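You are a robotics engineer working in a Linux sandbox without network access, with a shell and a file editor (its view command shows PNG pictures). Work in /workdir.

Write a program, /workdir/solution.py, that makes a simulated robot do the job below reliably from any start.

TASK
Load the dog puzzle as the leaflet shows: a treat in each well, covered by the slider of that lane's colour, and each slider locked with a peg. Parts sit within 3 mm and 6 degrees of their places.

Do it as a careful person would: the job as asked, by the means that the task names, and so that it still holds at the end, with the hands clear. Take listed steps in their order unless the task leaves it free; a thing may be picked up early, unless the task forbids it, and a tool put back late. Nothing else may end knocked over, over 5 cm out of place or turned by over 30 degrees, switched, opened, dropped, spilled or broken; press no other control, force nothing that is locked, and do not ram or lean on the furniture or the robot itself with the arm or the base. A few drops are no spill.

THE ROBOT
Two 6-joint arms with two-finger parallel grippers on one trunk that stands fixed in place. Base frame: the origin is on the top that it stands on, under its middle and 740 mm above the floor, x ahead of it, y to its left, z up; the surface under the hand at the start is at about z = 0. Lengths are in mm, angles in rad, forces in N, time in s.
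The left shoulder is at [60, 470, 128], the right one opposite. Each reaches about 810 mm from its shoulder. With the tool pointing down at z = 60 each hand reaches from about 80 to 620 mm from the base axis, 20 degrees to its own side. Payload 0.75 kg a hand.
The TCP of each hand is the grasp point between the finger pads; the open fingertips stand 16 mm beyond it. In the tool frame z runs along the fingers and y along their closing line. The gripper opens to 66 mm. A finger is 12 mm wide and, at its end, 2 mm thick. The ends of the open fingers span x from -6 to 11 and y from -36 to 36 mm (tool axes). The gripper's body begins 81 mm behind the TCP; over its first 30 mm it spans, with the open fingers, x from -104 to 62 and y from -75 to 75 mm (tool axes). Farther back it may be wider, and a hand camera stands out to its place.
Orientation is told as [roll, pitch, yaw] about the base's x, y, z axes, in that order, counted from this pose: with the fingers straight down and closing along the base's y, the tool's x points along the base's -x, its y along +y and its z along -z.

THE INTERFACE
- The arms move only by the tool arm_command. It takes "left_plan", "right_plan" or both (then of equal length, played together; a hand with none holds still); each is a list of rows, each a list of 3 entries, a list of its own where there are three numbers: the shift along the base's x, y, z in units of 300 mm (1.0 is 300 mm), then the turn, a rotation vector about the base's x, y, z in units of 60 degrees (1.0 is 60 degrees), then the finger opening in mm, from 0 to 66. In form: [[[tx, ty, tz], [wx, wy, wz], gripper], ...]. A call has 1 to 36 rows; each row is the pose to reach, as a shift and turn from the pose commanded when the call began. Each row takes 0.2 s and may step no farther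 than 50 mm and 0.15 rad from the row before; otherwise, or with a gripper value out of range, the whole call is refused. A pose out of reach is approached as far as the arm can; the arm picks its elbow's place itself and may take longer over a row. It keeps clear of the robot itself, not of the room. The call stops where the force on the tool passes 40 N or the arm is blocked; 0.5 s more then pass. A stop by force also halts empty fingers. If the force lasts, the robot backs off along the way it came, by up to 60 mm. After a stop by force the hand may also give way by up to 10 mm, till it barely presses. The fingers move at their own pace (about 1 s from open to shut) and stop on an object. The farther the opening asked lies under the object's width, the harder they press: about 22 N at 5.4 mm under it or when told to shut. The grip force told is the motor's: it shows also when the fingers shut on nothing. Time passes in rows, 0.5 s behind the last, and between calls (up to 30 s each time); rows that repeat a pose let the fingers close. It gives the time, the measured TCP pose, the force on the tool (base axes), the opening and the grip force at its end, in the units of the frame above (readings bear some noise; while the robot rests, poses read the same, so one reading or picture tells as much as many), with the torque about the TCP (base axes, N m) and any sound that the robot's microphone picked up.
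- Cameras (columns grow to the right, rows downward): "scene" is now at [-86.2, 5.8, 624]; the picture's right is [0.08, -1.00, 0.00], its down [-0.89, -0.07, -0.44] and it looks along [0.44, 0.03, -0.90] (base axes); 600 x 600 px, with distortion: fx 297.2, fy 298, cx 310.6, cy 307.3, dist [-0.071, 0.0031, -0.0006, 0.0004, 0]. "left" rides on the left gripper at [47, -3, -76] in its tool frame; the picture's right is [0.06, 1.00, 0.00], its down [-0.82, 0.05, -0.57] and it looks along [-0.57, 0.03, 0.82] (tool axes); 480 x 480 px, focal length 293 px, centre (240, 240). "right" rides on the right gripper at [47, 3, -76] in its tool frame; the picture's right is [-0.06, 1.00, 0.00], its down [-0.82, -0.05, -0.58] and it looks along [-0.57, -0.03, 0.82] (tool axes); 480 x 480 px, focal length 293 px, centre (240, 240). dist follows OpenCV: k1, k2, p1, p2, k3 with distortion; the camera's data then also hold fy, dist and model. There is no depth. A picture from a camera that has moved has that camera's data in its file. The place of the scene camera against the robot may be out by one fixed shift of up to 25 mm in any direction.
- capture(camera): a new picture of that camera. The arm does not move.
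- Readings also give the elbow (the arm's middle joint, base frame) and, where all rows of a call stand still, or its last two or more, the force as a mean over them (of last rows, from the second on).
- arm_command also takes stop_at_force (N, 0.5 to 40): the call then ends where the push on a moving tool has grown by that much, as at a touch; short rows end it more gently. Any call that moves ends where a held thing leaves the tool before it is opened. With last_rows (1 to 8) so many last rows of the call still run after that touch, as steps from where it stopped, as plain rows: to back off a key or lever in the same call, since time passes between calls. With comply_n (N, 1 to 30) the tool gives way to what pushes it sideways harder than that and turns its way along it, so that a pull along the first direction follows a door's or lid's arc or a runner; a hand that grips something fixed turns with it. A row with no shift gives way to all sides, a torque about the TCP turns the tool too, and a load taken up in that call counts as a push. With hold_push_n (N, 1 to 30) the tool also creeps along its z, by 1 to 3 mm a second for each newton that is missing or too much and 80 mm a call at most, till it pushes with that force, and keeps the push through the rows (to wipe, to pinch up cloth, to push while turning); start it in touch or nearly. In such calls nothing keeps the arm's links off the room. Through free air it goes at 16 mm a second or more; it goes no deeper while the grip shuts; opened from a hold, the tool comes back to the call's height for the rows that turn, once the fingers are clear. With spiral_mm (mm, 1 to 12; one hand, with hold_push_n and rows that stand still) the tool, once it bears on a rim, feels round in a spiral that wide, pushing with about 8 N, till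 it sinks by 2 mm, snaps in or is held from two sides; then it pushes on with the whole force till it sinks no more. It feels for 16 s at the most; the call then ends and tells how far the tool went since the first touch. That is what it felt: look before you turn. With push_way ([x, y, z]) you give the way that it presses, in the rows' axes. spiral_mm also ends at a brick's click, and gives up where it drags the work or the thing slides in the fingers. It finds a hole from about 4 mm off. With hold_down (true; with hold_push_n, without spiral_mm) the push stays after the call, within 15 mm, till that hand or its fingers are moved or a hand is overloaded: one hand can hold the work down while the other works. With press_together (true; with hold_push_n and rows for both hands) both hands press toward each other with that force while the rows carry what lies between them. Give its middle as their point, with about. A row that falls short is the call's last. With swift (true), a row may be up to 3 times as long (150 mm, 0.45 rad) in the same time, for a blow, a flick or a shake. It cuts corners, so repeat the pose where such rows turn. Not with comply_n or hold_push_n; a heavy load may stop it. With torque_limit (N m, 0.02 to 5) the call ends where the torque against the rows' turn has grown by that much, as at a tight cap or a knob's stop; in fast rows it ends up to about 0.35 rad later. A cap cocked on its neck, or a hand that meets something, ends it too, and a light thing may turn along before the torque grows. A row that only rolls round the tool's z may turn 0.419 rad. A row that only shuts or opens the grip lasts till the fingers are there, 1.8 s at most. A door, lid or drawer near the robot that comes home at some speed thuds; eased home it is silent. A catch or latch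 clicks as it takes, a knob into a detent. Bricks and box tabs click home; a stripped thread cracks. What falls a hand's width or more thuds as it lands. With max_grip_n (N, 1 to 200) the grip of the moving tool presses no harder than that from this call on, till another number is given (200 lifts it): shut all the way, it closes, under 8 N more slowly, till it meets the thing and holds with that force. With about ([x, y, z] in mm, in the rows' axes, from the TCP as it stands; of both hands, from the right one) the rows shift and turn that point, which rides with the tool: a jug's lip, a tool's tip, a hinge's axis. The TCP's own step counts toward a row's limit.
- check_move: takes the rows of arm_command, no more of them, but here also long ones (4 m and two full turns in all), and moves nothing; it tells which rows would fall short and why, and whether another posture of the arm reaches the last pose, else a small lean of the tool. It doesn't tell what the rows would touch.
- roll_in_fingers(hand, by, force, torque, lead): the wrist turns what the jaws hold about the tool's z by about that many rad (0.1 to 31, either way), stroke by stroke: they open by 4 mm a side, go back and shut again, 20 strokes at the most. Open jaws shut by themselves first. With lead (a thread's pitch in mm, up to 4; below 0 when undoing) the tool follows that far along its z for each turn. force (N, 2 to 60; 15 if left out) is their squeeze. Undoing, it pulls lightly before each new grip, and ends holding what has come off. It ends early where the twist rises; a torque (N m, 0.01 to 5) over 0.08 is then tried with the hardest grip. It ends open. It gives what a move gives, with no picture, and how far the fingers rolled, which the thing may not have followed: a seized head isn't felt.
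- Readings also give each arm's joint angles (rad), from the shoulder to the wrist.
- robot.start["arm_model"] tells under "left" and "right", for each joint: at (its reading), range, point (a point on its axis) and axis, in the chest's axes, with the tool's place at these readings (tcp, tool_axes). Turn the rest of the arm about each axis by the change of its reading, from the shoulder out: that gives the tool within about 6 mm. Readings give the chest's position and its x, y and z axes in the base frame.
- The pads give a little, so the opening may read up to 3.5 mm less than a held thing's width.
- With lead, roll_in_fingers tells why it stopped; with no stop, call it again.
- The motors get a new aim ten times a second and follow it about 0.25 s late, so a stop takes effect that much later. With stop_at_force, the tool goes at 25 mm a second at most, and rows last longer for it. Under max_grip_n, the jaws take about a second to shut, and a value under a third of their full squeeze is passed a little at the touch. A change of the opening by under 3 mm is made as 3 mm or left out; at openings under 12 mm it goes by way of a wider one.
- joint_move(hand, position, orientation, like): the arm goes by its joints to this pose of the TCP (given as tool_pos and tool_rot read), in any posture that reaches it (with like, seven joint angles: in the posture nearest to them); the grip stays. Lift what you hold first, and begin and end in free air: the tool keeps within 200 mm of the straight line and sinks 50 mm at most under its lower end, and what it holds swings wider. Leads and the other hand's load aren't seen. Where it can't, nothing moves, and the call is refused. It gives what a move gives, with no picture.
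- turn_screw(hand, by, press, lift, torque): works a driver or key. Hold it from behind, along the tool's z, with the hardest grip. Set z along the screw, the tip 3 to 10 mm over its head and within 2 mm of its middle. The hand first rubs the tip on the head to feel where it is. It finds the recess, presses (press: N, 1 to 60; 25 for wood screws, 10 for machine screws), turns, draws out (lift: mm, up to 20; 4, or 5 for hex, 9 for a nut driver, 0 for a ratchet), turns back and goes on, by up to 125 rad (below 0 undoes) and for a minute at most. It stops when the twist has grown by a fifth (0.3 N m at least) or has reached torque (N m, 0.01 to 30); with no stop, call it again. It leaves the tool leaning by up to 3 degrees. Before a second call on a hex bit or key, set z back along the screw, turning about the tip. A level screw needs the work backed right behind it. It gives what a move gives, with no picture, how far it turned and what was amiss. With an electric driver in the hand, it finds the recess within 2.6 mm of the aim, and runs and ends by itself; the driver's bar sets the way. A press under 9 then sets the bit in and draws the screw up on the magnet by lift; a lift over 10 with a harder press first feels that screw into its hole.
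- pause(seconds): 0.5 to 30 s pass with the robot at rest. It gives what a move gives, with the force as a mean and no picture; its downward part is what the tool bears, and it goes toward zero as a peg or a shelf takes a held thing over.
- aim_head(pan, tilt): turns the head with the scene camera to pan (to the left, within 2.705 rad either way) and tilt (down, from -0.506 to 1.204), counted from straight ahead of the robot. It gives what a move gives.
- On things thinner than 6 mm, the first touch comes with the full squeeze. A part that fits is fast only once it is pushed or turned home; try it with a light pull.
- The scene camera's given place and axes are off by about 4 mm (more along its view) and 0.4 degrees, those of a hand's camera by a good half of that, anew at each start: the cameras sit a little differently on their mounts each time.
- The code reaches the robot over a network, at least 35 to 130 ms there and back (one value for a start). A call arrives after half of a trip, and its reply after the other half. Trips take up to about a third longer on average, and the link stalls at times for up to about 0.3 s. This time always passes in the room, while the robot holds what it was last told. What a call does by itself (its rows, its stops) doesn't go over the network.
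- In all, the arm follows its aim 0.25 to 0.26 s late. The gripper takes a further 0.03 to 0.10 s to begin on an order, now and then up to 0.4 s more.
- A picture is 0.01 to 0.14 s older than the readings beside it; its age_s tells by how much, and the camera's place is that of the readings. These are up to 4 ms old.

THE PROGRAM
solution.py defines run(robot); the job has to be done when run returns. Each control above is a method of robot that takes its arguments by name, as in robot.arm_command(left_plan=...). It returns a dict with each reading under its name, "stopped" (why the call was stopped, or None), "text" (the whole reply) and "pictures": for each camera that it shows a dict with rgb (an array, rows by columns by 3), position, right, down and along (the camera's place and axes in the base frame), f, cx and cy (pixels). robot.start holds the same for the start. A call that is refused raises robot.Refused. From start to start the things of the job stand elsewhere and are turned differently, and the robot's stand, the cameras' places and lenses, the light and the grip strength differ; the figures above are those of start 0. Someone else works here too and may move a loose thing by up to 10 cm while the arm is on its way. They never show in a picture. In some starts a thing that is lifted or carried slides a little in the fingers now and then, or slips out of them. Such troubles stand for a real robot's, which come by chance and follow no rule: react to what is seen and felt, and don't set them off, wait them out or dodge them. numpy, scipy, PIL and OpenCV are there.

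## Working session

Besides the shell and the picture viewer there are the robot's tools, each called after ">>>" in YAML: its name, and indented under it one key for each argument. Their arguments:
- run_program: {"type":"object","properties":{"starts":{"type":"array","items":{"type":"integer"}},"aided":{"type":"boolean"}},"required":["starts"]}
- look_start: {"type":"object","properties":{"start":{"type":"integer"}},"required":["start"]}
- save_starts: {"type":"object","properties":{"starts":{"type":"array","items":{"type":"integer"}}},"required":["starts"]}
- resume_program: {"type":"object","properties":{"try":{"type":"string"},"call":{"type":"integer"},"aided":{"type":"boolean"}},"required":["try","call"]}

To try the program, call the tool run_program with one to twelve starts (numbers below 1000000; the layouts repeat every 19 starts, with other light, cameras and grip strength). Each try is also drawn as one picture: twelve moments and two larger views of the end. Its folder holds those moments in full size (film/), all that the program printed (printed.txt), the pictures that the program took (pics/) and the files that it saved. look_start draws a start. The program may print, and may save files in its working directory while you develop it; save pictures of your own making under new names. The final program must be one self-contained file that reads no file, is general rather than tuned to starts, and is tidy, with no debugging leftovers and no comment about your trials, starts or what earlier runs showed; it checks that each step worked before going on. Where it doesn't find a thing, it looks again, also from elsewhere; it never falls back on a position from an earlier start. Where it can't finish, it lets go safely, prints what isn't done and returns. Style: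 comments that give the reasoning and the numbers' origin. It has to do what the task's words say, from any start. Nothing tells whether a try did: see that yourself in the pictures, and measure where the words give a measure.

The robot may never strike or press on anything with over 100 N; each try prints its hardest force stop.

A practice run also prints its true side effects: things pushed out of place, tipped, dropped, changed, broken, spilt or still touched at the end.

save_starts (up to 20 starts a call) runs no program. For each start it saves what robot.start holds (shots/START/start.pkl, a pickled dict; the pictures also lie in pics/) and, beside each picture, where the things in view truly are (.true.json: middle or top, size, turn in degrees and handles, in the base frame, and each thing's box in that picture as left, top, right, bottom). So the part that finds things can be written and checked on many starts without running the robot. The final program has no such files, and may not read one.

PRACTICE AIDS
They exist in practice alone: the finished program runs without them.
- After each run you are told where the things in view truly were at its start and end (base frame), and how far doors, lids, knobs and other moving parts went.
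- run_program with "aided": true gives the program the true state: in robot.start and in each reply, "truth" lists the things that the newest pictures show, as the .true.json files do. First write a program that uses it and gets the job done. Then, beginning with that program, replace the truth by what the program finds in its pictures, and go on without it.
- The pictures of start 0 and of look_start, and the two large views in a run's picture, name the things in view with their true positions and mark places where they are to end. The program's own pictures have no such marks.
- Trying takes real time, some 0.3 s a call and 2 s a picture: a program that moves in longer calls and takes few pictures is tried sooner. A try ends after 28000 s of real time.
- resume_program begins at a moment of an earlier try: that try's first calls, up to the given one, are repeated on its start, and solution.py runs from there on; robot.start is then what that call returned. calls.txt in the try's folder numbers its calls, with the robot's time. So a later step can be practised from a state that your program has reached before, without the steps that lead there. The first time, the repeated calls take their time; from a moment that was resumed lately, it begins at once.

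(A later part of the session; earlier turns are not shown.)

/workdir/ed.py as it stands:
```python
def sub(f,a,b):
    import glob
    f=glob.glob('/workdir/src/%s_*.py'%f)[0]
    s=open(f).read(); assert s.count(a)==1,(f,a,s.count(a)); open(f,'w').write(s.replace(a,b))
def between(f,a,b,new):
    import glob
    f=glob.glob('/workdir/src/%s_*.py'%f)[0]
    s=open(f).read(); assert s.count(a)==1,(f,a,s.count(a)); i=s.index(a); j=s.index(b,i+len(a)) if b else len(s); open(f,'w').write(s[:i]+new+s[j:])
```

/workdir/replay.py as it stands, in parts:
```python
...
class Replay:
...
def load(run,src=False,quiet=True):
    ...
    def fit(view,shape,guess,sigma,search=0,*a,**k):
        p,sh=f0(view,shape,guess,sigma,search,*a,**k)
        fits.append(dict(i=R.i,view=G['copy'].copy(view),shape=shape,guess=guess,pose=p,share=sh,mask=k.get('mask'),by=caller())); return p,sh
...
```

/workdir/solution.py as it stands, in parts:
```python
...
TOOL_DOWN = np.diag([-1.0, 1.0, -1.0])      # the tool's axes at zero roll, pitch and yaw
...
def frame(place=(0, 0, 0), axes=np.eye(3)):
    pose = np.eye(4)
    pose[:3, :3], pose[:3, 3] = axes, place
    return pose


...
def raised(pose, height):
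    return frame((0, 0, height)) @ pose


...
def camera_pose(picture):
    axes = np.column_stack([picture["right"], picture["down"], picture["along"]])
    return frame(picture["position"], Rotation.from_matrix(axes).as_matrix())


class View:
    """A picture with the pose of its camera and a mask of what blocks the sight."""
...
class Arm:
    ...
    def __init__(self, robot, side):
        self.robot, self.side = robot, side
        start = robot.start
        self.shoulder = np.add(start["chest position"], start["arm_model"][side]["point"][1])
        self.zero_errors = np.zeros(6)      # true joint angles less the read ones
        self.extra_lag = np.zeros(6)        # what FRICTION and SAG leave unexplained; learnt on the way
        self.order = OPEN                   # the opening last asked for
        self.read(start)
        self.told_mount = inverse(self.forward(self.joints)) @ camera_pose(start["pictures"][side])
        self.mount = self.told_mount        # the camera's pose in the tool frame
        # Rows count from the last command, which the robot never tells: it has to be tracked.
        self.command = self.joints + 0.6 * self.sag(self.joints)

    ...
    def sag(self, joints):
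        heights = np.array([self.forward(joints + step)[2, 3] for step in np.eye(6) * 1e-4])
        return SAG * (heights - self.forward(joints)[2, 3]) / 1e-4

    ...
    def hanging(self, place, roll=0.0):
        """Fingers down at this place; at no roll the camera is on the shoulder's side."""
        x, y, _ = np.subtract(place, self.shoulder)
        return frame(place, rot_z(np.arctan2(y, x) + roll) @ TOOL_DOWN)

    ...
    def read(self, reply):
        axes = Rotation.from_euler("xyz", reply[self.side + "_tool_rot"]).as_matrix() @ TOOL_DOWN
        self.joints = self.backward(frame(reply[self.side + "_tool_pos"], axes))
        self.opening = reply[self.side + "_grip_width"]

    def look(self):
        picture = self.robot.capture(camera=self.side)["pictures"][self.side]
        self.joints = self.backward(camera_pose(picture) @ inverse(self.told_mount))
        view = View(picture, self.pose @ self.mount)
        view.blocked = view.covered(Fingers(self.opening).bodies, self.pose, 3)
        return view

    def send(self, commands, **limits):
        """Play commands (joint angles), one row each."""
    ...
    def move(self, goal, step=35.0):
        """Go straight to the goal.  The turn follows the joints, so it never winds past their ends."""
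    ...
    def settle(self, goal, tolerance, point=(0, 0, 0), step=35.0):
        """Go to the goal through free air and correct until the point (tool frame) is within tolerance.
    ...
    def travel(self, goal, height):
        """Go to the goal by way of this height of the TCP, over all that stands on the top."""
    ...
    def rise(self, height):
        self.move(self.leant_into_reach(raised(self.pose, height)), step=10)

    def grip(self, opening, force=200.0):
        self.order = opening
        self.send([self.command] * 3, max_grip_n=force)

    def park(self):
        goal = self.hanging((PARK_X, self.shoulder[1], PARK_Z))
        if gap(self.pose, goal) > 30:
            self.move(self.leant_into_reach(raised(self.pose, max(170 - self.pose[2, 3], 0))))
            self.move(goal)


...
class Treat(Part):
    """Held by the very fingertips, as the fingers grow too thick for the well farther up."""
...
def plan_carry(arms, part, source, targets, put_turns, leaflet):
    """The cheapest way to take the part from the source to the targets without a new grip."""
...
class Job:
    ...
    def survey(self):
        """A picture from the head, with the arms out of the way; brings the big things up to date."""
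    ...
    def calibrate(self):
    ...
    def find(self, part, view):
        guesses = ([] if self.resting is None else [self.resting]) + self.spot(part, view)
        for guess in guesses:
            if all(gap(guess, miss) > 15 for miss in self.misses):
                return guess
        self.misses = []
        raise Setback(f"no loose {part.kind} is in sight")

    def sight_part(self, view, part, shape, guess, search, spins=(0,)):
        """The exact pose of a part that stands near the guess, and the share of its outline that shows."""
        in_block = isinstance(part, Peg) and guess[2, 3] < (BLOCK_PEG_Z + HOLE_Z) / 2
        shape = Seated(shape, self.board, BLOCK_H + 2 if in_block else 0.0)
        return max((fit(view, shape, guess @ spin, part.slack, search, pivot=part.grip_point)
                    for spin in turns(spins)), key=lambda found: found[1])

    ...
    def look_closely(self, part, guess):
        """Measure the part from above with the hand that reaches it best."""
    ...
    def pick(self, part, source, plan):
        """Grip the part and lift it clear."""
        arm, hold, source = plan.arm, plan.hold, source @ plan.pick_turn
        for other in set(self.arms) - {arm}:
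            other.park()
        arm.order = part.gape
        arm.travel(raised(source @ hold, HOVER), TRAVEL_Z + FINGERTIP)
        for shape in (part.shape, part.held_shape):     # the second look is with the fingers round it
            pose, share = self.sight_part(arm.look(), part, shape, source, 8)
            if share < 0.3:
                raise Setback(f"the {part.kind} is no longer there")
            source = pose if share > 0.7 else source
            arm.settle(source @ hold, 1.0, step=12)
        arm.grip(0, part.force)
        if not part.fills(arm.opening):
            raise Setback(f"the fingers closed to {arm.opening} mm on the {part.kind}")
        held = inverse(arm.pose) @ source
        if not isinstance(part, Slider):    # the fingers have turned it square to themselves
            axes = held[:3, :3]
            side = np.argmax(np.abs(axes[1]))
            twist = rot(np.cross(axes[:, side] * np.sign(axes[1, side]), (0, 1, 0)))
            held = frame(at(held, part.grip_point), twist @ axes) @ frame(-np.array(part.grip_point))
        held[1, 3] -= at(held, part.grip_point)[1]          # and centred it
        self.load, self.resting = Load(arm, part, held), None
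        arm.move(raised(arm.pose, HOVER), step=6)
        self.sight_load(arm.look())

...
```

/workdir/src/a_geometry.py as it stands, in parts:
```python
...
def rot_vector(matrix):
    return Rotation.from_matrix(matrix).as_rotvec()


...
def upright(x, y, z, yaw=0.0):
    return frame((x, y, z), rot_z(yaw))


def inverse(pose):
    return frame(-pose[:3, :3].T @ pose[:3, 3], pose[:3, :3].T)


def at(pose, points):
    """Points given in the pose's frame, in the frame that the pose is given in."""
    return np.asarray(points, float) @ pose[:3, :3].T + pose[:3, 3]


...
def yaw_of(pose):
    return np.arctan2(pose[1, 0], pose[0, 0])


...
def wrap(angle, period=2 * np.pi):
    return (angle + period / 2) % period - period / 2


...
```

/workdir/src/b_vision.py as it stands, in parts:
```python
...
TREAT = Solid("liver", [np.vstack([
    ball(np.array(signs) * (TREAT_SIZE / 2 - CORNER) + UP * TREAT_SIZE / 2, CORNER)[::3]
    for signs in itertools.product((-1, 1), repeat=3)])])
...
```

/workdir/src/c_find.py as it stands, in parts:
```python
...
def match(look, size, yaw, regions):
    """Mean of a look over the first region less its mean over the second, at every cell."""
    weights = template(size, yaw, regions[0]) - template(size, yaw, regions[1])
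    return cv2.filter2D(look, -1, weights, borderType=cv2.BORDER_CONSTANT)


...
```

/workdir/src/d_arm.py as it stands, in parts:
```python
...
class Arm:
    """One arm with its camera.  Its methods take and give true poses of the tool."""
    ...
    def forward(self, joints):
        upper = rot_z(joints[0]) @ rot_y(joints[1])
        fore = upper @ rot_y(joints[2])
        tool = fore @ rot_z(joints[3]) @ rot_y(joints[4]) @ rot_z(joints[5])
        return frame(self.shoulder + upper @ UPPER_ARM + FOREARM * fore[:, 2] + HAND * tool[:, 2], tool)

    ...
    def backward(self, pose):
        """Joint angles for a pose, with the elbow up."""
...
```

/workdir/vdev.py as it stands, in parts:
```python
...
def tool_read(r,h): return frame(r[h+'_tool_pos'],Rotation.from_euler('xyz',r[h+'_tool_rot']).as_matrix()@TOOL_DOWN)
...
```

```bash
cd /workdir && cat > cr4.py <<'E'
from vdev import *
class Rb: pass
for d in sorted(glob.glob('runs/013*'))[:8]:
    L=pickle.load(open(d+'/log.pkl','rb')); A={}; K={}
    rb=Rb(); rb.start=L[0][2]; arms={h:Arm(rb,h) for h in ('left','right')}
    prev=None
    for i,(n,k,r) in enumerate(L[1:],1):
        if n=='arm_command':
            h='left' if 'left_plan' in k else 'right'; prev=(h,tool_read(r,h))
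            q=np.array(r[h+'_joint angles']); a=arms[h]
            ref=a.backward(prev[1]); qq=np.array([q[0]*(-1 if h=='left' else 1),q[1],q[3],q[4],q[5],q[6]])
            K.setdefault(h,[]).append(np.r_[ref,q])
        elif n=='capture' and prev and k['camera']==prev[0]:
            A.setdefault(prev[0],[]).append((prev[1],r['pictures'][prev[0]]['position']))
    for h,v in A.items():
        M=np.vstack([np.hstack([T[:3,:3],np.eye(3)[:,:2]]) for T,p in v]); y=np.concatenate([p-T[:3,3] for T,p in v])
        x=np.linalg.lstsq(M,y,rcond=None)[0]; res=(y-M@x).reshape(-1,3)
        st=rb.start; T=tool_read(st,h)
        print(d[9:],h[0],len(v),'m',x[:3],'b',x[3:],'res',res.std(0),'start b',st['pictures'][h]['position']-at(T,(47,-2.7 if h=='left' else 2.7,-76)),'chest',st['chest position'],st['arm_model'][h]['point'][1], 'rot',np.degrees(rot_vector(np.array(st['chest axes']))))
E
python3 cr4.py
```

```text
start1001 l 67 m [ 47.    -2.83 -75.92] b [0.37 0.17] res [0.16 0.21 0.2 ] start b [ 0.14  0.38 -0.04] chest [0.2, 0.0, 127.9] [60.0, 470.0, 0.0] rot [0. 0. 0.]
start1001 r 11 m [ 47.15   2.89 -74.77] b [ 0.9  -1.14] res [0.23 0.23 0.13] start b [ 0.58 -1.18 -1.18] chest [0.2, 0.0, 127.9] [60.0, -470.0, 0.0] rot [0. 0. 0.]
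start10010 l 22 m [ 47.07  -2.76 -75.88] b [-0.23 -0.48] res [0.21 0.15 0.29] start b [-0.32 -0.22  0.23] chest [-0.2, 0.0, 127.8] [60.0, 470.0, 0.0] rot [0.   0.   0.01]
start10010 r 55 m [ 47.02   2.89 -74.38] b [-1.29  0.59] res [0.18 0.2  0.52] start b [-1.47  0.77 -1.48] chest [-0.2, 0.0, 127.8] [60.0, -470.0, 0.0] rot [0.   0.   0.01]
start11011 l 51 m [ 46.96  -2.85 -75.86] b [-0.33  0.04] res [0.26 0.27 0.27] start b [-0.14  0.08 -0.21] chest [0.0, 0.1, 128.0] [60.0, 470.0, 0.0] rot [0.   0.   0.01]
start11011 r 28 m [ 47.     2.75 -74.67] b [0.02 1.37] res [0.26 0.28 0.34] start b [-0.22  1.32 -1.37] chest [0.0, 0.1, 128.0] [60.0, -470.0, 0.0] rot [0.   0.   0.01]
start12012 l 65 m [ 46.95  -2.89 -75.82] b [-0.27  0.13] res [0.26 0.19 0.35] start b [-0.36 -0.01  0.16] chest [-0.0, 0.1, 128.0] [60.0, 470.0, 0.0] rot [0.   0.   0.01]
start12012 r 22 m [ 46.94   2.79 -74.58] b [0.48 1.51] res [0.22 0.3  0.48] start b [ 0.23  1.57 -1.27] chest [-0.0, 0.1, 128.0] [60.0, -470.0, 0.0] rot [0.   0.   0.01]
start2002 l 75 m [ 46.98  -2.8  -76.  ] b [ 0.08 -0.45] res [0.23 0.2  0.31] start b [-0.03 -0.63  0.2 ] chest [-0.0, 0.0, 128.2] [60.0, 470.0, 0.0] rot [0. 0. 0.]
start2002 r 22 m [ 47.08   2.51 -74.47] b [-1.71 -0.07] res [0.16 0.16 0.18] start b [-1.77 -0.22 -1.77] chest [-0.0, 0.0, 128.2] [60.0, -470.0, 0.0] rot [0. 0. 0.]
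start3003 l 37 m [ 46.98  -2.91 -75.84] b [-0.13  0.2 ] res [0.2  0.18 0.25] start b [-0.14  0.19  0.19] chest [0.0, -0.0, 128.0] [60.0, 470.0, 0.0] rot [0.   0.   0.01]
start3003 r 28 m [ 47.05   2.71 -74.84] b [0.69 1.02] res [0.13 0.16 0.22] start b [ 0.62  1.16 -0.99] chest [0.0, -0.0, 128.0] [60.0, -470.0, 0.0] rot [0.   0.   0.01]
start4004 l 58 m [ 47.04  -2.9  -75.88] b [0.42 0.16] res [0.18 0.22 0.26] start b [ 0.07 -0.23 -0.1 ] chest [-0.2, -0.0, 128.1] [60.0, 470.0, 0.0] rot [0. 0. 0.]
start4004 r 17 m [ 46.9    2.71 -74.6 ] b [ 0.65 -1.06] res [0.22 0.17 0.28] start b [ 0.83 -1.03 -1.37] chest [-0.2, -0.0, 128.1] [60.0, -470.0, 0.0] rot [0. 0. 0.]
start5005 l 57 m [ 47.04  -2.88 -75.85] b [-0.11  0.19] res [0.24 0.26 0.3 ] start b [-0.52  0.07  0.11] chest [-0.1, -0.0, 128.0] [60.0, 470.0, 0.0] rot [0.   0.   0.01]
start5005 r 25 m [ 46.85   2.42 -74.85] b [0.18 0.92] res [0.14 0.23 0.49] start b [ 0.48  0.82 -1.18] chest [-0.1, -0.0, 128.0] [60.0, -470.0, 0.0] rot [0.   0.   0.01]
```

```bash
cd /workdir && cat > cr5.py <<'E'
from vdev import *
class Rb: pass
np.set_printoptions(precision=3)
for d in sorted(glob.glob('runs/013*'))[:5]:
    L=pickle.load(open(d+'/log.pkl','rb')); K={}
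    rb=Rb(); rb.start=L[0][2]; arms={h:Arm(rb,h) for h in ('left','right')}
    for i,(n,k,r) in enumerate(L[1:],1):
        if n=='arm_command':
            h='left' if 'left_plan' in k else 'right'; T=tool_read(r,h)
            K.setdefault(h,[]).append((T,np.array(r[h+'_joint angles'])[[0,1,3,4,5,6]]))
    for h,v in K.items():
        a=arms[h]; ref=np.array([a.backward(T) for T,q in v]); Q=np.array([q for T,q in v])
        s=np.array([np.sign(np.corrcoef(ref[:,j],Q[:,j])[0,1]) for j in range(6)]); off=(ref-s*Q).mean(0)
        off0=np.where(abs(off)>.5,np.pi/2,0)
        e=np.array([(T-a.forward(s*q+off0))[:3,3] for T,q in v])
        print(d[9:],h[0],s,off,'pos-FK mean',e.mean(0),'sd',e.std(0))
E
python3 cr5.py
```

```text
start1001 l [-1.  1.  1. -1.  1. -1.] [-0.    -0.001  0.001  0.    -0.001 -0.001] pos-FK mean [-0.161 -0.046  0.086] sd [0.285 0.237 0.314]
start1001 r [1. 1. 1. 1. 1. 1.] [ 0.    -0.001  0.001  0.    -0.001  0.001] pos-FK mean [-0.21   0.02   0.049] sd [0.266 0.241 0.366]
start10010 l [-1.  1.  1. -1.  1. -1.] [ 0.    -0.    -0.001  0.     0.    -0.   ] pos-FK mean [ 0.236 -0.048  0.184] sd [0.284 0.207 0.331]
start10010 r [1. 1. 1. 1. 1. 1.] [-0.     0.    -0.001  0.     0.     0.   ] pos-FK mean [0.157 0.088 0.199] sd [0.34  0.249 0.34 ]
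start11011 l [-1.  1.  1. -1.  1. -1.] [-0.     0.    -0.     0.    -0.    -0.001] pos-FK mean [ 0.037 -0.131 -0.026] sd [0.295 0.244 0.314]
start11011 r [1. 1. 1. 1. 1. 1.] [-0.    -0.001  0.001 -0.    -0.001  0.001] pos-FK mean [ 0.048 -0.088 -0.009] sd [0.246 0.24  0.301]
start12012 l [-1.  1.  1. -1.  1. -1.] [-0.     0.     0.    -0.    -0.001 -0.001] pos-FK mean [-0.016 -0.147 -0.037] sd [0.286 0.258 0.314]
start12012 r [1. 1. 1. 1. 1. 1.] [-0.    -0.001  0.001  0.    -0.001  0.001] pos-FK mean [ 0.003 -0.016 -0.019] sd [0.352 0.224 0.332]
start2002 l [-1.  1.  1. -1.  1. -1.] [ 0.    -0.     0.001  0.    -0.002 -0.001] pos-FK mean [ 0.041 -0.005 -0.204] sd [0.238 0.244 0.332]
start2002 r [1. 1. 1. 1. 1. 1.] [ 0.    -0.     0.001 -0.    -0.001  0.001] pos-FK mean [-0.026  0.103 -0.232] sd [0.298 0.223 0.298]
```

```bash
cd /workdir && cat src/*.py > solution.py && cat >> solution.py <<'E'

def run(robot):
    np.set_printoptions(suppress=True, precision=2, linewidth=170)
    rng = np.random.default_rng(0)
    for side, place in (("left", (260, 60, 130)), ("right", (330, -120, 120))):
        arm = Arm(robot, side)
        arm.settle(arm.hanging(np.add(place, (0, 0, 40))), 1.0)
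        for relax in (0, 1, 0, 1):
            A = []
            for n in range(7):
                goal = arm.hanging(place + rng.normal(size=3) * (15, 15, 8))
                arm.move(goal, step=6); out = [(arm.pose - goal)[:3, 3]]
                missing = arm.backward(goal) - arm.joints
                arm.extra_lag = arm.extra_lag + 0.3 * missing
                def still():
                    arm.send([arm.joints + arm.sag(arm.joints) + arm.extra_lag] if relax else [arm.command])
                still(); out.append((arm.pose - goal)[:3, 3])
                arm.read(robot.pause(seconds=1.5)); out.append((arm.pose - goal)[:3, 3])
                arm.move(goal, step=6); out.append((arm.pose - goal)[:3, 3])
                still(); out.append((arm.pose - goal)[:3, 3])
                arm.read(robot.pause(seconds=1.5)); out.append((arm.pose - goal)[:3, 3])
                A.append(out)
            A = np.array(A); rms = lambda v: np.sqrt((v ** 2).mean(0))
            print(side, 'relax', relax, 'move', rms(A[:, 0]), 'still', rms(A[:, 1] - A[:, 0]), 'pause', rms(A[:, 2] - A[:, 1]), '| 2nd', rms(A[:, 3]), 'still', rms(A[:, 4] - A[:, 3]), 'pause', rms(A[:, 5] - A[:, 4]), 'lag', arm.extra_lag * 1000)
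        arm.park()
E
```

```text
(no output)
```

>>> run_program:
  starts: [3,11]
  aided: true

```text
start 3: the program crashed; ended at 27 s after 18 calls; force stops 0; side effects: none; picture: runs/015_start3/film.png
truly, at the start (base frame, mm): dog puzzle board middle [271.0, 53.0, 24.0], turned 32.0 degrees; liver treat middle [270.0, 385.0, 13.0], turned -132.0 degrees; red slider middle [594.0, -257.0, 17.0], turned 128.0 degrees; bone peg middle [368.0, 379.0, 41.0], turned 2.0 degrees; liver treat middle [243.0, 332.0, 13.0], turned -112.0 degrees; yellow slider middle [482.0, -159.0, 17.0], turned 102.0 degrees; bone peg middle [370.0, 314.0, 41.0], turned 2.0 degrees; liver treat middle [216.0, 278.0, 13.0], turned -92.0 degrees; blue slider middle [238.0, -215.0, 17.0], turned -41.0 degrees; bone peg middle [372.0, 249.0, 41.0], turned 2.0 degrees; peg block middle [370.0, 314.0, 11.0], turned -88.0 degrees; treat dish middle [243.0, 332.0, 5.0], turned -117.0 degrees; leaflet middle [610.0, 131.0, 133.0], turned -88.0 degrees
truly, at the end (base frame, mm): dog puzzle board middle [271.0, 53.0, 24.0], turned 32.0 degrees; liver treat middle [270.0, 385.0, 13.0], turned -132.0 degrees; red slider middle [594.0, -257.0, 17.0], turned 128.0 degrees; bone peg middle [368.0, 379.0, 41.0], turned 2.0 degrees; liver treat middle [243.0, 332.0, 13.0], turned -112.0 degrees; yellow slider middle [482.0, -159.0, 17.0], turned 102.0 degrees; bone peg middle [370.0, 314.0, 41.0], turned 2.0 degrees; liver treat middle [216.0, 278.0, 13.0], turned -92.0 degrees; blue slider middle [238.0, -215.0, 17.0], turned -41.0 degrees; bone peg middle [372.0, 249.0, 41.0], turned 2.0 degrees; peg block middle [370.0, 314.0, 11.0], turned -88.0 degrees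; treat dish middle [243.0, 332.0, 5.0], turned -117.0 degrees; leaflet middle [610.0, 131.0, 133.0], turned -88.0 degrees
Traceback (most recent call last):
  File "solution.py", line 1313, in run
    arm.move(goal, step=6); out.append((arm.pose - goal)[:3, 3])
    ~~~~~~~~^^^^^^^^^^^^^^
  File "solution.py", line 738, in move
    return self.follow([self.leant_into_reach(pose) for pose in path] + [goal])
           ~~~~~~~~~~~^^^^^^^^^^^^^^^^^^^^^^^^^^^^^^^^^^^^^^^^^^^^^^^^^^^^^^^^^
  File "solution.py", line 727, in follow
    self.send(commands[first:first + 14])
    ~~~~~~~~~^^^^^^^^^^^^^^^^^^^^^^^^^^^^
  File "solution.py", line 710, in send
    raise Setback(f"the {self.side} arm was stopped: {reply['stopped'] or 'it fell short'}")
<run_path>.Setback: the left arm was stopped: it fell short

start 11: the program ran to its end; ended at 492 s after 346 calls; force stops 0; side effects: none; picture: runs/015_start11/film.png
truly, at the start (base frame, mm): dog puzzle board middle [316.0, 86.0, 24.0], turned 175.0 degrees; liver treat middle [267.0, 406.0, 13.0], turned -107.0 degrees; red slider middle [284.0, -396.0, 17.0], turned -54.0 degrees; bone peg middle [394.0, 440.0, 41.0], turned 16.0 degrees; liver treat middle [265.0, 346.0, 13.0], turned -87.0 degrees; yellow slider middle [372.0, -159.0, 17.0], turned 148.0 degrees; bone peg middle [413.0, 377.0, 41.0], turned 16.0 degrees; liver treat middle [264.0, 286.0, 13.0], turned -67.0 degrees; blue slider middle [182.0, -251.0, 17.0], turned 121.0 degrees; bone peg middle [431.0, 315.0, 41.0], turned 16.0 degrees; treat dish middle [265.0, 346.0, 5.0], turned -92.0 degrees; leaflet middle [600.0, 91.0, 133.0], turned -93.0 degrees; peg block middle [413.0, 377.0, 11.0], turned -74.0 degrees
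truly, at the end (base frame, mm): dog puzzle board middle [316.0, 86.0, 24.0], turned 175.0 degrees; liver treat middle [267.0, 406.0, 13.0], turned -107.0 degrees; red slider middle [284.0, -396.0, 17.0], turned -54.0 degrees; bone peg middle [394.0, 440.0, 41.0], turned 16.0 degrees; liver treat middle [265.0, 346.0, 13.0], turned -87.0 degrees; yellow slider middle [372.0, -159.0, 17.0], turned 148.0 degrees; bone peg middle [413.0, 377.0, 41.0], turned 16.0 degrees; liver treat middle [264.0, 286.0, 13.0], turned -67.0 degrees; blue slider middle [182.0, -251.0, 17.0], turned 121.0 degrees; bone peg middle [431.0, 315.0, 41.0], turned 16.0 degrees; treat dish middle [265.0, 346.0, 5.0], turned -92.0 degrees; peg block middle [413.0, 377.0, 11.0], turned -74.0 degrees; potted coleus middle [650.0, -469.0, 136.0], turned -90.0 degrees
left relax 0 move [0.93 0.9  0.78] still [0.28 0.13 0.13] pause [0.11 0.23 0.24] | 2nd [0.59 0.68 0.62] still [0.14 0.15 0.22] pause [0.12 0.13 0.32] lag [ 1.75  3.03  1.78  2.05 -3.63 -1.25]
left relax 1 move [3.73 2.63 1.49] still [0.23 0.54 0.11] pause [0.1  0.08 0.14] | 2nd [3.71 2.16 1.34] still [0.13 0.47 0.51] pause [0.21 0.15 0.19] lag [ 6.31  2.56 -3.41  2.65 -4.31 -4.  ]
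left relax 0 move [2.77 0.84 0.94] still [0.53 0.17 0.17] pause [0.19 0.25 0.32] | 2nd [1.42 0.67 1.14] still [0.13 0.19 0.1 ] pause [0.15 0.22 0.29] lag [ 1.17  5.89 -4.1   1.75  0.24 -1.77]
left relax 1 move [3.59 1.19 1.43] still [0.31 0.14 0.14] pause [0.25 0.2  0.28] | 2nd [3.19 1.09 0.87] still [0.22 0.44 0.42] pause [0.23 0.2  0.21] lag [ 2.19  2.55  1.68  2.61 -2.81 -0.17]
right relax 0 move [1.21 0.9  0.94] still [0.13 0.21 0.44] pause [0.18 0.28 0.39] | 2nd [0.36 0.72 0.53] still [0.21 0.23 0.5 ] pause [0.23 0.28 0.39] lag [ 0.52  3.3   3.33 -1.94 -2.54  1.83]
right relax 1 move [0.87 0.77 1.11] still [0.41 0.53 0.35] pause [0.21 0.21 0.24] | 2nd [0.37 0.45 0.41] still [0.3  0.28 0.13] pause [0.05 0.09 0.23] lag [ 1.6   5.03  2.86 -2.53 -1.69  1.49]
right relax 0 move [0.5  0.66 0.68] still [0.22 0.24 0.16] pause [0.13 0.21 0.12] | 2nd [0.89 0.78 0.7 ] still [0.2  0.11 0.13] pause [0.14 0.17 0.18] lag [ 2.54  5.9  -0.14 -3.75 -1.07  3.1 ]
right relax 1 move [1.04 0.72 0.67] still [0.39 0.19 0.3 ] pause [0.27 0.32 0.28] | 2nd [0.57 0.72 0.38] still [0.34 0.44 0.16] pause [0.2  0.25 0.18] lag [ 2.63  6.12  0.01 -4.69 -2.63  6.57]
```

```bash
cd /workdir && cat > yw.py <<'E'
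from replay import *
from vdev import *
run=sys.argv[1]; D=load(run+'/'); O=pickle.load(open('cache/tst_%s.pkl'%run,'rb')); out=[]
for o in O:
    F=[f for f in D['fits'] if f['by']=='sight_load' and f['i']<o['i']]
    ii=sorted({f['i'] for f in F})[-3:]
    f=[f for f in F if f['i']==ii[0]][0]
    mv=[m for m in D['moves'] if m['i']<ii[0]][-1]; A=mv['pose'][:3,:3]
    p,s=fit(f['view'],TREAT,f['pose'],(1,.3,1,.03,.05,.1),0,A,pivot=(0,0,13))
    r=np.degrees(rot_vector(p[:3,:3]@f['guess'][:3,:3].T))
    T=inverse(upright(0,0,0,yaw_of(o['board'])))@o['tool']; ey=T[:2,1]
    dy=np.degrees(wrap(yaw_of(o['seen'])-np.arctan2(ey[1],ey[0]),np.pi/2))
    # misalignment at the grip
    P=[f for f in D['fits'] if f['by']=='sight_part' and f['i']<ii[0]][-1]
    g=[m for m in D['moves'] if m['i']<ii[0]][-2]['pose']
    mis=np.degrees(wrap(yaw_of(P['pose'])-np.arctan2(g[1,1],g[0,1]),np.pi/2))
    out.append([s,r[2],mis,dy,(r@A)[0]])
pickle.dump(out,open('cache/yw_%s.pkl'%run,'wb'))
E
ls runs | grep -E "^01[23]_" | OMP_NUM_THREADS=1 timeout 570 xargs -P2 -n1 python3 yw.py >/dev/null
python3 - <<'E'
import glob,pickle,numpy as np
np.set_printoptions(suppress=True,precision=1,linewidth=170)
L=[np.array(pickle.load(open(f,'rb'))) for f in sorted(glob.glob('cache/yw_*'))]
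for l in L: print('held',l[:,1],'mis',l[:,2],'final',l[:,3],'roll',l[:,4])
R=np.vstack(L); print(np.corrcoef(R.T)[3].round(2).tolist(),R.std(0))
E
```

```text
held [ 0.1 -0.1 -0.3] mis [-0.1 -0.1  0.2] final [1.  1.3 0.1] roll [ 0.1 -0.4  0.3]
held [ 1.5 -0.3  0.2] mis [0.1 0.6 0. ] final [-1.3 -2.8 -0.1] roll [ 0.1 -0.  -0.2]
held [0.  0.2 0.3] mis [-0.1  0.3  0.1] final [-1.8  1.4 -2.2] roll [ 0.1 -0.5 -0.2]
held [-0.1  0.1  0.6] mis [-0.1 -0.1  0.1] final [1.6 1.8 3.2] roll [-0.2  0.1  0.2]
held [-0.7  0.2 -0.3] mis [-0.3  0.1 -0.1] final [ 2.  -0.9 -0.7] roll [-0.4 -0.4  0. ]
held [-0.1  0.   0.6] mis [ 0.1  0.  -0. ] final [2.  0.7 1.2] roll [-0.  -0.5 -0.3]
held [-0.8  0.  -0.5] mis [-5.7  0.2  0.2] final [-0.3 -0.   0. ] roll [-0.1 -0.3 -0.1]
held [-0.2  0.  -0.7] mis [0.  0.1 0.1] final [5.6 0.3 1.8] roll [-0.1 -0.2 -0.2]
held [ 0.4 -0.2 -0.6] mis [-0.2 -0.3  0.3] final [-1.4 -3.2 -1. ] roll [-0.  -0.1 -0.1]
held [0.5 0.4 0.2] mis [ 0.1  0.1 -0.2] final [ 0.  -0.5 -1.3] roll [ 0.1 -0.3  0.2]
held [-0.3  0.1 -0.3] mis [ 0.2 -0.1 -0.1] final [0.5 1.  1.7] roll [-0.3 -0.1 -0.9]
held [0.4 0.7 0.4] mis [-0.2  0.2  0.1] final [-0.  -3.8 -3.1] roll [-0.2  0.1 -0.2]
held [ 0.9  0.1 -0.2] mis [-0.2 -0.3  0.1] final [ 0.5  1.4 -0.5] roll [-0.3 -0.1 -0.1]
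held [-0.3 -0.1 -0.4] mis [-0.1  0.2 -0.2] final [-1.9 -0.   0.7] roll [-0.   0.2 -0.4]
held [-0.2 -0.5  0.1] mis [0.1 0.2 0.1] final [0.4 1.5 2.3] roll [-0.2 -0.  -0.2]
held [-0.1 -0.4  0.3] mis [-0.1  0.1 -0.1] final [-1.8  2.3  1.4] roll [-0.2 -0.2 -0.1]
held [ 0.2 -0.5  0.2] mis [0.3 0.1 0.1] final [0.2 1.6 1.9] roll [-0.4 -0.1  0.2]
held [ 0.5 -0.5  0.4] mis [ 0.3 -0.1  0.1] final [0.3 1.6 1.1] roll [-0.1 -0.  -0.5]
held [0.6 0.3 0.4] mis [ 0.1 -0.1  0.2] final [-0.5  1.8  1.4] roll [-0.1  0.4 -0.1]
held [ 0.2 -0.3 -0. ] mis [ 0.2 -0.3  0.1] final [ 2.8 -1.  -1. ] roll [ 0.3 -0.2  0.1]
held [ 0.2 -1.9  0.3] mis [0.  0.1 0.2] final [-0.5 -2.4  0.5] roll [ 0.1 -0.2  0.3]
held [ 0.  -0.4 -0.8] mis [ 0.8 -0.5  0. ] final [ 0.3  0.6 -0.2] roll [-0.5 -0.4 -0.4]
[0.04, -0.01, 0.02, 1.0, -0.02] [0.1 0.5 0.7 1.7 0.2]
```

```bash
cd /workdir && cat > e2.py <<'E'
from ed import *
sub('d','''        self.told_mount = inverse(self.forward(self.joints)) @ camera_pose(start["pictures"][side])
        self.mount = self.told_mount        # the camera's pose in the tool frame
''','''        self.mount = inverse(self.pose) @ camera_pose(start["pictures"][side])     # the camera in the tool frame
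''')
sub('d','''        picture = self.robot.capture(camera=self.side)["pictures"][self.side]
        self.joints = self.backward(camera_pose(picture) @ inverse(self.told_mount))
        view = View(picture, self.pose @ self.mount)
''','''        """A picture from the hand, taken at rest: it is a little older than any reading beside it."""
        self.read(self.robot.pause(seconds=0.5))
        view = View(self.robot.capture(camera=self.side)["pictures"][self.side], self.pose @ self.mount)
''')
sub('g','''        for shape in (part.shape, part.held_shape):     # the second look is with the fingers round it
            pose, share = self.sight_part(arm.look(), part, shape, source, 8)
            if share < 0.3:
''','''        for _ in range(2):                  # the second look is with the fingers round it, often in their shadow
            pose, share = self.sight_part(arm.look(), part, part.shape, source, 8)
            if share < 0.25:
''')
E
python3 e2.py; cat src/*.py > solution.py && cat >> solution.py <<'E'

def run(robot):
    import builtins
    np.set_printoptions(suppress=True, precision=2, linewidth=170)
    job = Job(robot); job.calibrate(); part = Treat("red"); view = job.survey()
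    src = job.look_closely(part, job.find(part, view))
    plan = plan_carry(job.arms[:1], part, src, [src], part.pick_turns, job.leaflet); arm = plan.arm
    src = src @ plan.pick_turn; home = src.copy(); res = {}
    hold0 = frame(part.grip_point, TOOL_DOWN) @ frame(-np.array(part.pad))
    arm.order = 30; arm.travel(raised(src @ hold0, 25), 80)
    src = job.sight_part(arm.look(), part, part.shape, src, 8)[0]
    conds = [(0.5, 6, 4.5), (3, 6, 4.5), (6, 7.5, 4.5), (9, 9, 4.5), (6, 7.5, 1.5), (6, 7.5, 200)]
    for n in range(72):
        h, c, force = conds[n % len(conds)]
        hold = raised(hold0, 9 - c)
        arm.settle(src @ hold, 0.7, step=8)
        arm.grip(0, force); held = inverse(arm.pose) @ src; held[1, 3] = 0
        arm.move(raised(arm.pose, 14), step=4)
        v = arm.look(); pose, sh = fit(v, TREAT, arm.pose @ held, (1, .3, 1, .01, .05, .03), 0, arm.pose[:3, :3], pivot=part.grip_point)
        held = inverse(arm.pose) @ pose
        arm.settle(raised(home, h) @ inverse(held), 0.6, held[:3, 3], step=4)
        before = arm.pose @ held; w = arm.opening
        arm.grip(arm.opening + 3.3); before2 = arm.pose @ held
        arm.rise(25); arm.order = 30
        src, sh2 = job.sight_part(arm.look(), part, part.shape, home, 12)
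        d = inverse(upright(*before[:3, 3], yaw_of(before))) @ src
        res.setdefault((h, c, force), []).append([d[0, 3], d[1, 3], np.degrees(yaw_of(d)), before[2, 3] - home[2, 3], 16 - at(held, (0, 0, 17))[2], w, min(sh, sh2)])
    for k, v in res.items():
        v = np.array(v); print(k, 'mean', v.mean(0), 'sd', v.std(0)[:5], 'yaws', np.sort(v[:, 2]).round(1))
    arm.park()
E
```

```text
(no output)
```

>>> run_program:
  starts: [11,6]
  aided: true

```text
start 11: the program ran to its end; ended at 1217 s after 1153 calls; force stops 0; side effects: none; picture: runs/016_start11/film.png
truly, at the start (base frame, mm): dog puzzle board middle [316.0, 86.0, 24.0], turned 175.0 degrees; liver treat middle [267.0, 406.0, 13.0], turned -107.0 degrees; red slider middle [284.0, -396.0, 17.0], turned -54.0 degrees; bone peg middle [394.0, 440.0, 41.0], turned 16.0 degrees; liver treat middle [265.0, 346.0, 13.0], turned -87.0 degrees; yellow slider middle [372.0, -159.0, 17.0], turned 148.0 degrees; bone peg middle [413.0, 377.0, 41.0], turned 16.0 degrees; liver treat middle [264.0, 286.0, 13.0], turned -67.0 degrees; blue slider middle [182.0, -251.0, 17.0], turned 121.0 degrees; bone peg middle [431.0, 315.0, 41.0], turned 16.0 degrees; treat dish middle [265.0, 346.0, 5.0], turned -92.0 degrees; leaflet middle [600.0, 91.0, 133.0], turned -93.0 degrees; peg block middle [413.0, 377.0, 11.0], turned -74.0 degrees
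truly, at the end (base frame, mm): dog puzzle board middle [316.0, 86.0, 24.0], turned 175.0 degrees; liver treat middle [267.0, 406.0, 13.0], turned -107.0 degrees; red slider middle [284.0, -396.0, 17.0], turned -54.0 degrees; bone peg middle [394.0, 440.0, 41.0], turned 16.0 degrees; liver treat middle [265.0, 346.0, 13.0], turned -89.0 degrees; yellow slider middle [372.0, -159.0, 17.0], turned 148.0 degrees; bone peg middle [413.0, 377.0, 41.0], turned 16.0 degrees; liver treat middle [264.0, 286.0, 13.0], turned -67.0 degrees; blue slider middle [182.0, -251.0, 17.0], turned 121.0 degrees; bone peg middle [431.0, 315.0, 41.0], turned 16.0 degrees; treat dish middle [265.0, 346.0, 5.0], turned -92.0 degrees; peg block middle [413.0, 377.0, 11.0], turned -74.0 degrees; potted coleus middle [650.0, -469.0, 136.0], turned -90.0 degrees
 calibration left misfit 0.29
 calibration right misfit 0.34
(0.5, 6, 4.5) mean [-0.31 -0.22 -0.3   0.2   5.77 15.55  0.81] sd [0.42 0.27 0.96 0.88 1.94] yaws [-1.5 -1.2 -1.1 -1.1 -1.  -0.9 -0.4  0.4  0.4  0.4  0.8  1.7]
(3, 6, 4.5) mean [-0.19 -0.23 -0.86  2.8   5.49 15.58  0.82] sd [0.36 0.32 1.4  0.86 1.81] yaws [-2.7 -2.1 -2.1 -1.9 -1.2 -1.2 -1.2 -1.1 -0.8  0.6  1.2  2.2]
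(6, 7.5, 4.5) mean [-0.24 -0.08 -0.69  5.51  7.38 15.53  0.81] sd [0.37 0.35 1.5  0.77 2.5 ] yaws [-2.9 -2.3 -2.  -1.8 -1.  -0.6 -0.3 -0.2 -0.1 -0.  -0.   3.1]
(9, 9, 4.5) mean [-0.19 -0.12 -0.61  9.19  9.06 15.52  0.82] sd [0.3  0.33 1.65 0.66 2.15] yaws [-3.8 -2.3 -1.5 -1.4 -1.1 -0.9 -0.9  0.   0.3  0.6  1.   2.9]
(6, 7.5, 1.5) mean [-0.13 -0.01 -1.36  5.86  7.58 15.65  0.81] sd [0.41 0.48 1.06 0.7  2.19] yaws [-3.  -2.9 -2.8 -1.9 -1.9 -1.4 -0.7 -0.6 -0.4 -0.4 -0.2 -0.1]
(6, 7.5, 200) mean [-0.33 -0.09 -1.5   6.23  7.42 13.9   0.76] sd [0.35 0.53 1.68 0.99 1.67] yaws [-5.1 -3.1 -2.8 -2.4 -1.4 -1.3 -1.1 -1.1 -0.9 -0.7 -0.   2. ]

start 6: the program ran to its end; ended at 1057 s after 1053 calls; force stops 0; side effects: puzzle treat broken; picture: runs/016_start6/film.png
truly, at the start (base frame, mm): dog puzzle board middle [146.0, -27.0, 24.0], turned -88.0 degrees; liver treat middle [245.0, 382.0, 13.0], turned -94.0 degrees; red slider middle [197.0, -416.0, 17.0], turned 104.0 degrees; bone peg middle [395.0, 377.0, 41.0], turned -14.0 degrees; liver treat middle [257.0, 323.0, 13.0], turned -74.0 degrees; yellow slider middle [370.0, -80.0, 17.0], turned 4.0 degrees; bone peg middle [379.0, 314.0, 41.0], turned -14.0 degrees; liver treat middle [269.0, 264.0, 13.0], turned -54.0 degrees; blue slider middle [194.0, -231.0, 17.0], turned -171.0 degrees; bone peg middle [362.0, 251.0, 41.0], turned -14.0 degrees; leaflet middle [554.0, -26.0, 133.0], turned -92.0 degrees; peg block middle [379.0, 314.0, 11.0], turned -104.0 degrees; treat dish middle [257.0, 323.0, 5.0], turned -79.0 degrees
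truly, at the end (base frame, mm): dog puzzle board middle [146.0, -27.0, 24.0], turned -88.0 degrees; liver treat middle [245.0, 382.0, 13.0], turned -94.0 degrees; red slider middle [197.0, -416.0, 17.0], turned 104.0 degrees; bone peg middle [395.0, 377.0, 41.0], turned -14.0 degrees; liver treat middle [257.0, 322.0, 13.0], turned -74.0 degrees; yellow slider middle [370.0, -80.0, 17.0], turned 4.0 degrees; bone peg middle [379.0, 314.0, 41.0], turned -14.0 degrees; liver treat middle [268.0, 264.0, 13.0], turned -54.0 degrees; blue slider middle [194.0, -231.0, 17.0], turned -171.0 degrees; bone peg middle [362.0, 251.0, 41.0], turned -14.0 degrees; treat dish middle [257.0, 323.0, 5.0], turned -79.0 degrees; peg block middle [379.0, 314.0, 11.0], turned -104.0 degrees; potted coleus middle [600.0, -519.0, 136.0], turned -90.0 degrees
 calibration left misfit 0.21
 calibration right misfit 0.21
(0.5, 6, 4.5) mean [-0.15 -0.62 -0.24  0.55  7.12 13.25  0.7 ] sd [0.22 1.18 0.73 0.49 1.23] yaws [-2.4 -0.9 -0.2 -0.1 -0.1 -0.1 -0.   0.   0.   0.1  0.2  0.6]
(3, 6, 4.5) mean [-0.17 -0.28 -0.16  2.64  6.48 13.28  0.68] sd [0.28 1.6  0.47 0.78 1.83] yaws [-0.9 -0.8 -0.8 -0.4 -0.2 -0.1 -0.1 -0.1  0.2  0.2  0.2  0.8]
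(6, 7.5, 4.5) mean [-0.22 -0.41 -0.01  5.55  8.61 13.32  0.69] sd [0.24 1.23 0.66 0.88 1.  ] yaws [-1.1 -0.8 -0.5 -0.4 -0.3 -0.1  0.   0.3  0.4  0.5  0.6  1.4]
(9, 9, 4.5) mean [ 0.13  0.77 -0.3   8.8  10.3  13.28  0.7 ] sd [0.23 1.32 0.61 0.97 0.94] yaws [-2.  -0.7 -0.5 -0.5 -0.3 -0.2 -0.2 -0.1  0.   0.2  0.4  0.4]
(6, 7.5, 1.5) mean [-0.09  1.33 -0.17  5.79  7.15 13.43  0.67] sd [0.28 0.94 0.37 0.78 2.06] yaws [-1.1 -0.4 -0.4 -0.3 -0.2 -0.1 -0.1 -0.1 -0.  -0.   0.1  0.5]
(6, 7.5, 200) mean [-0.23  0.05  0.08  6.27  8.19 11.7   0.64] sd [0.46 1.28 0.5  0.81 1.21] yaws [-0.9 -0.5 -0.4 -0.2 -0.1  0.1  0.1  0.2  0.4  0.6  0.8  0.8]
```

```bash
cd /workdir && cat > slid.py <<'E'
"""changes of the held pose between successive looks with no touch in between"""
import re,glob,sys,numpy as np
np.set_printoptions(suppress=True,precision=1,linewidth=170)
for f in sorted(sum((glob.glob('runs/%s*/trace.txt'%p) for p in sys.argv[1:]),[])):
    last=None
    for l in open(f):
        m=re.match(r'(\d+)\s+held (\w+) ([\d.]+) ([\d.]+) \[(.*?)\] \[(.*?)\]',l)
        if not m: last=None if 'cost' in l else 'touch' if 'lower' in l else last; continue
        v=np.array((m[5]+' '+m[6]).split(),float); s=max(float(m[3]),float(m[4]))
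        if s<0.7: continue
        if last is None: last=np.zeros(6)
        if not isinstance(last,str) and (np.abs(v-last)[:3].max()>1.8 or np.abs(v-last)[3:].max()>3): print(f.split('/')[1],m[1],m[2],m[3],m[4],last,'->',v)
        last=v
E
python3 slid.py 01; awk '$1>=135 && $1<=260' runs/013_start8008/trace.txt | cut -c1-140
```

```text
010_start2 165 slider 0.80 0.78 [ 1.2 -0.2 -0.3 -0.3  0.7  0. ] -> [ 2.2 -0.6 -0.5 -0.9 -2.3 -0. ]
010_start5 267 slider 0.98 0.95 [0. 0. 0. 0. 0. 0.] -> [ 1.9 -0.1 -0.8 -0.6 -2.8 -0. ]
010_start7 163 slider 0.90 0.90 [0. 0. 0. 0. 0. 0.] -> [ 2.4 -0.  -0.5  0.1 -0.9  0. ]
010_start7 198 slider 0.96 0.96 [0. 0. 0. 0. 0. 0.] -> [ 1.9 -0.1 -0.5 -0.3 -1.1  0. ]
011_start12 262 slider 0.80 0.81 [ 0.5 -0.1 -1.1  0.1 -1.5  0. ] -> [-1.1 -0.1 -1.5 -1.1  2.  -0. ]
011_start13 248 slider 0.73 0.75 [-0.1 -0.  -0.3 -0.1 -0.1 -0. ] -> [-1.4  0.2  1.9 -1.2  1.1  0. ]
011_start14 227 slider 0.81 0.80 [0. 0. 0. 0. 0. 0.] -> [-1.4 -0.3 -1.6 -0.8  3.7 -0. ]
011_start14 231 slider 0.91 0.95 [-1.4 -0.3 -1.6 -0.8  3.7 -0. ] -> [ 0.6 -0.1 -0.7 -0.4 -0.7 -0. ]
011_start18 202 slider 0.71 0.72 [ 0.6  0.3 -0.5  0.2  0.6 -0. ] -> [-0.1  0.3  1.7 -0.9  1.4 -0. ]
011_start18 233 slider 0.78 0.68 [ 0.3  0.   0.2 -0.2  0.5 -0. ] -> [-0.5  0.2  2.3 -1.   2.  -0. ]
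012_start10 147 slider 0.93 0.95 [0. 0. 0. 0. 0. 0.] -> [ 2.  -0.1 -0.1 -0.2 -0.9  0. ]
012_start18 161 slider 0.88 0.91 [0. 0. 0. 0. 0. 0.] -> [ 2.   0.  -1.7 -0.1 -2.6 -0. ]
012_start18 235 slider 0.70 0.69 [ 0.1 -0.4 -0.1 -0.6  0.5  0. ] -> [ 1.3  0.6  1.6  0.2 -3.1  0. ]
012_start2 251 slider 0.84 0.85 [ 1.4 -0.3 -0.7 -0.5 -1.3  0. ] -> [ 0.1  0.2 -1.   0.6  1.8 -0. ]
012_start23 252 slider 0.96 0.94 [0. 0. 0. 0. 0. 0.] -> [ 1.9 -0.1 -2.8 -0.3 -1.1  0. ]
012_start27 246 slider 1.00 1.00 [0. 0. 0. 0. 0. 0.] -> [-0.3 -0.3 -2.1 -1.   2.5 -0. ]
012_start27 254 slider 0.76 0.79 [-0.3 -0.3 -2.1 -1.   2.5 -0. ] -> [ 1.3  0.1 -1.6  0.1 -0.8 -0. ]
013_start1001 264 slider 0.84 0.84 [-0.6 -0.1 -0.7 -0.1  0.7 -0. ] -> [-1.3  0.1  1.2 -1.   1.   0. ]
013_start12012 183 slider 1.00 1.00 [0. 0. 0. 0. 0. 0.] -> [ 1.9  0.  -0.2  0.2 -1.4 -0. ]
013_start12012 272 slider 0.75 0.77 [ 0.8 -0.4 -0.7 -1.  -0.9  0. ] -> [-0.7  0.2 -1.  -0.1  2.5  0. ]
013_start2002 203 slider 0.73 0.68 [ 1.2 -0.1 -0.5 -0.4 -1.4  0. ] -> [-0.2 -0.5  1.5 -1.8  2.4  0. ]
013_start2002 205 slider 0.78 0.77 [-0.2 -0.5  1.5 -1.8  2.4  0. ] -> [ 1.2  0.2  0.   0.1 -0.8 -0. ]
013_start4004 231 slider 0.80 0.80 [0. 0. 0. 0. 0. 0.] -> [-1.5 -0.  -0.8 -0.1  3.2 -0. ]
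013_start4004 235 slider 0.99 0.99 [-1.5 -0.  -0.8 -0.1  3.2 -0. ] -> [ 0.   0.2  0.2  0.3 -0.1 -0. ]
013_start6006 280 peg 1.00 1.00 [0. 0. 0. 0. 0. 0.] -> [ 1.1  0.1  0.2 -1.   3.2  0. ]
139    held slider 0.99 1.00 [-0.9  -0.02 -0.89] [0.19 0.24 0.  ]
143    held slider 0.87 0.87 [-0.54 -0.2  -0.22] [-0.21 -0.64  0.  ]
146    held slider 0.96 0.96 [-0.58 -0.19 -0.4 ] [-0.24 -0.35  0.  ]
150    lower slider short 0.7 tip [1.91 0.2  5.68]
151    lower slider short 5.4 tip [ 3.38 -0.23  4.39]
155    held slider 0.89 0.89 [-0.39 -0.19 -1.44] [-0.01  5.71  0.  ]
158    held slider 0.92 0.93 [-0.52 -0.13 -1.29] [ 0.3   6.25 -0.  ]
166    lower slider short 0.6 tip [1.61 0.13 5.85]
167    lower slider short 2.8 tip [ 1.36 -1.08  1.76]
171    check slider in the blue lane share 0.97 [ 1.01 -0.11  0.92] [-0.09  0.07  0.  ]
174    check slider in the blue lane share 0.87 [ 0.68 -0.1  -0.45] [0.04 0.02 0.  ]
180  slider in the yellow lane right cost 0.2 [ 416.11 -226.77    0.61] rest None
189    held slider 0.98 0.98 [ 0.74  0.1  -0.24] [ 0.21 -1.4   0.  ]
194    held slider 0.90 0.91 [ 0.35 -0.22  0.16] [-0.56 -0.54  0.  ]
199    held slider 0.97 0.97 [ 0.31  0.   -0.14] [-0.01 -0.32 -0.  ]
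203    lower slider short 3.3 tip [ 0.27 -0.65  8.32]
204    lower slider short 5.6 tip [ 3.17 -0.38  4.6 ]
208    held slider 0.49 0.95 [ 0.61 -0.15 -1.24] [0.12 6.08 0.  ]
210    held slider 0.51 0.95 [ 0.16 -0.15 -0.82] [ 0.08  7.36 -0.  ]
212    lower slider short 0.7 tip [0.9  1.79 5.87]
213    lower slider short 3.6 tip [ 2.3  -1.29  2.55]
217    check slider in the yellow lane share 0.91 [ 1.04 -0.21  1.08] [-0.11  0.08 -0.  ]
220    check slider in the yellow lane share 0.98 [ 0.61 -0.06 -0.01] [0.05 0.01 0.  ]
226  slider in the red lane right cost 0.7 [ 408.37 -323.73    0.62] rest None
236    held slider 1.00 1.00 [ 0.72 -0.04 -1.21] [-0.14 -2.28 -0.  ]
241    held slider 0.83 0.83 [ 0.33 -0.05 -0.96] [-0.04 -1.34 -0.  ]
243    held slider 0.96 0.96 [ 0.22 -0.13 -0.85] [-0.18 -0.87 -0.  ]
249    lower slider short 1.9 tip [ 1.71 -0.3   6.89]
250    lower slider short 2.6 tip [1.17 0.29 1.58]
254    check slider in the red lane share 0.88 [ 1.06 -0.1   0.86] [-0.06  0.06 -0.  ]
257    check slider in the red lane share 0.88 [ 0.69 -0.01 -0.32] [0.04 0.01 0.  ]
```

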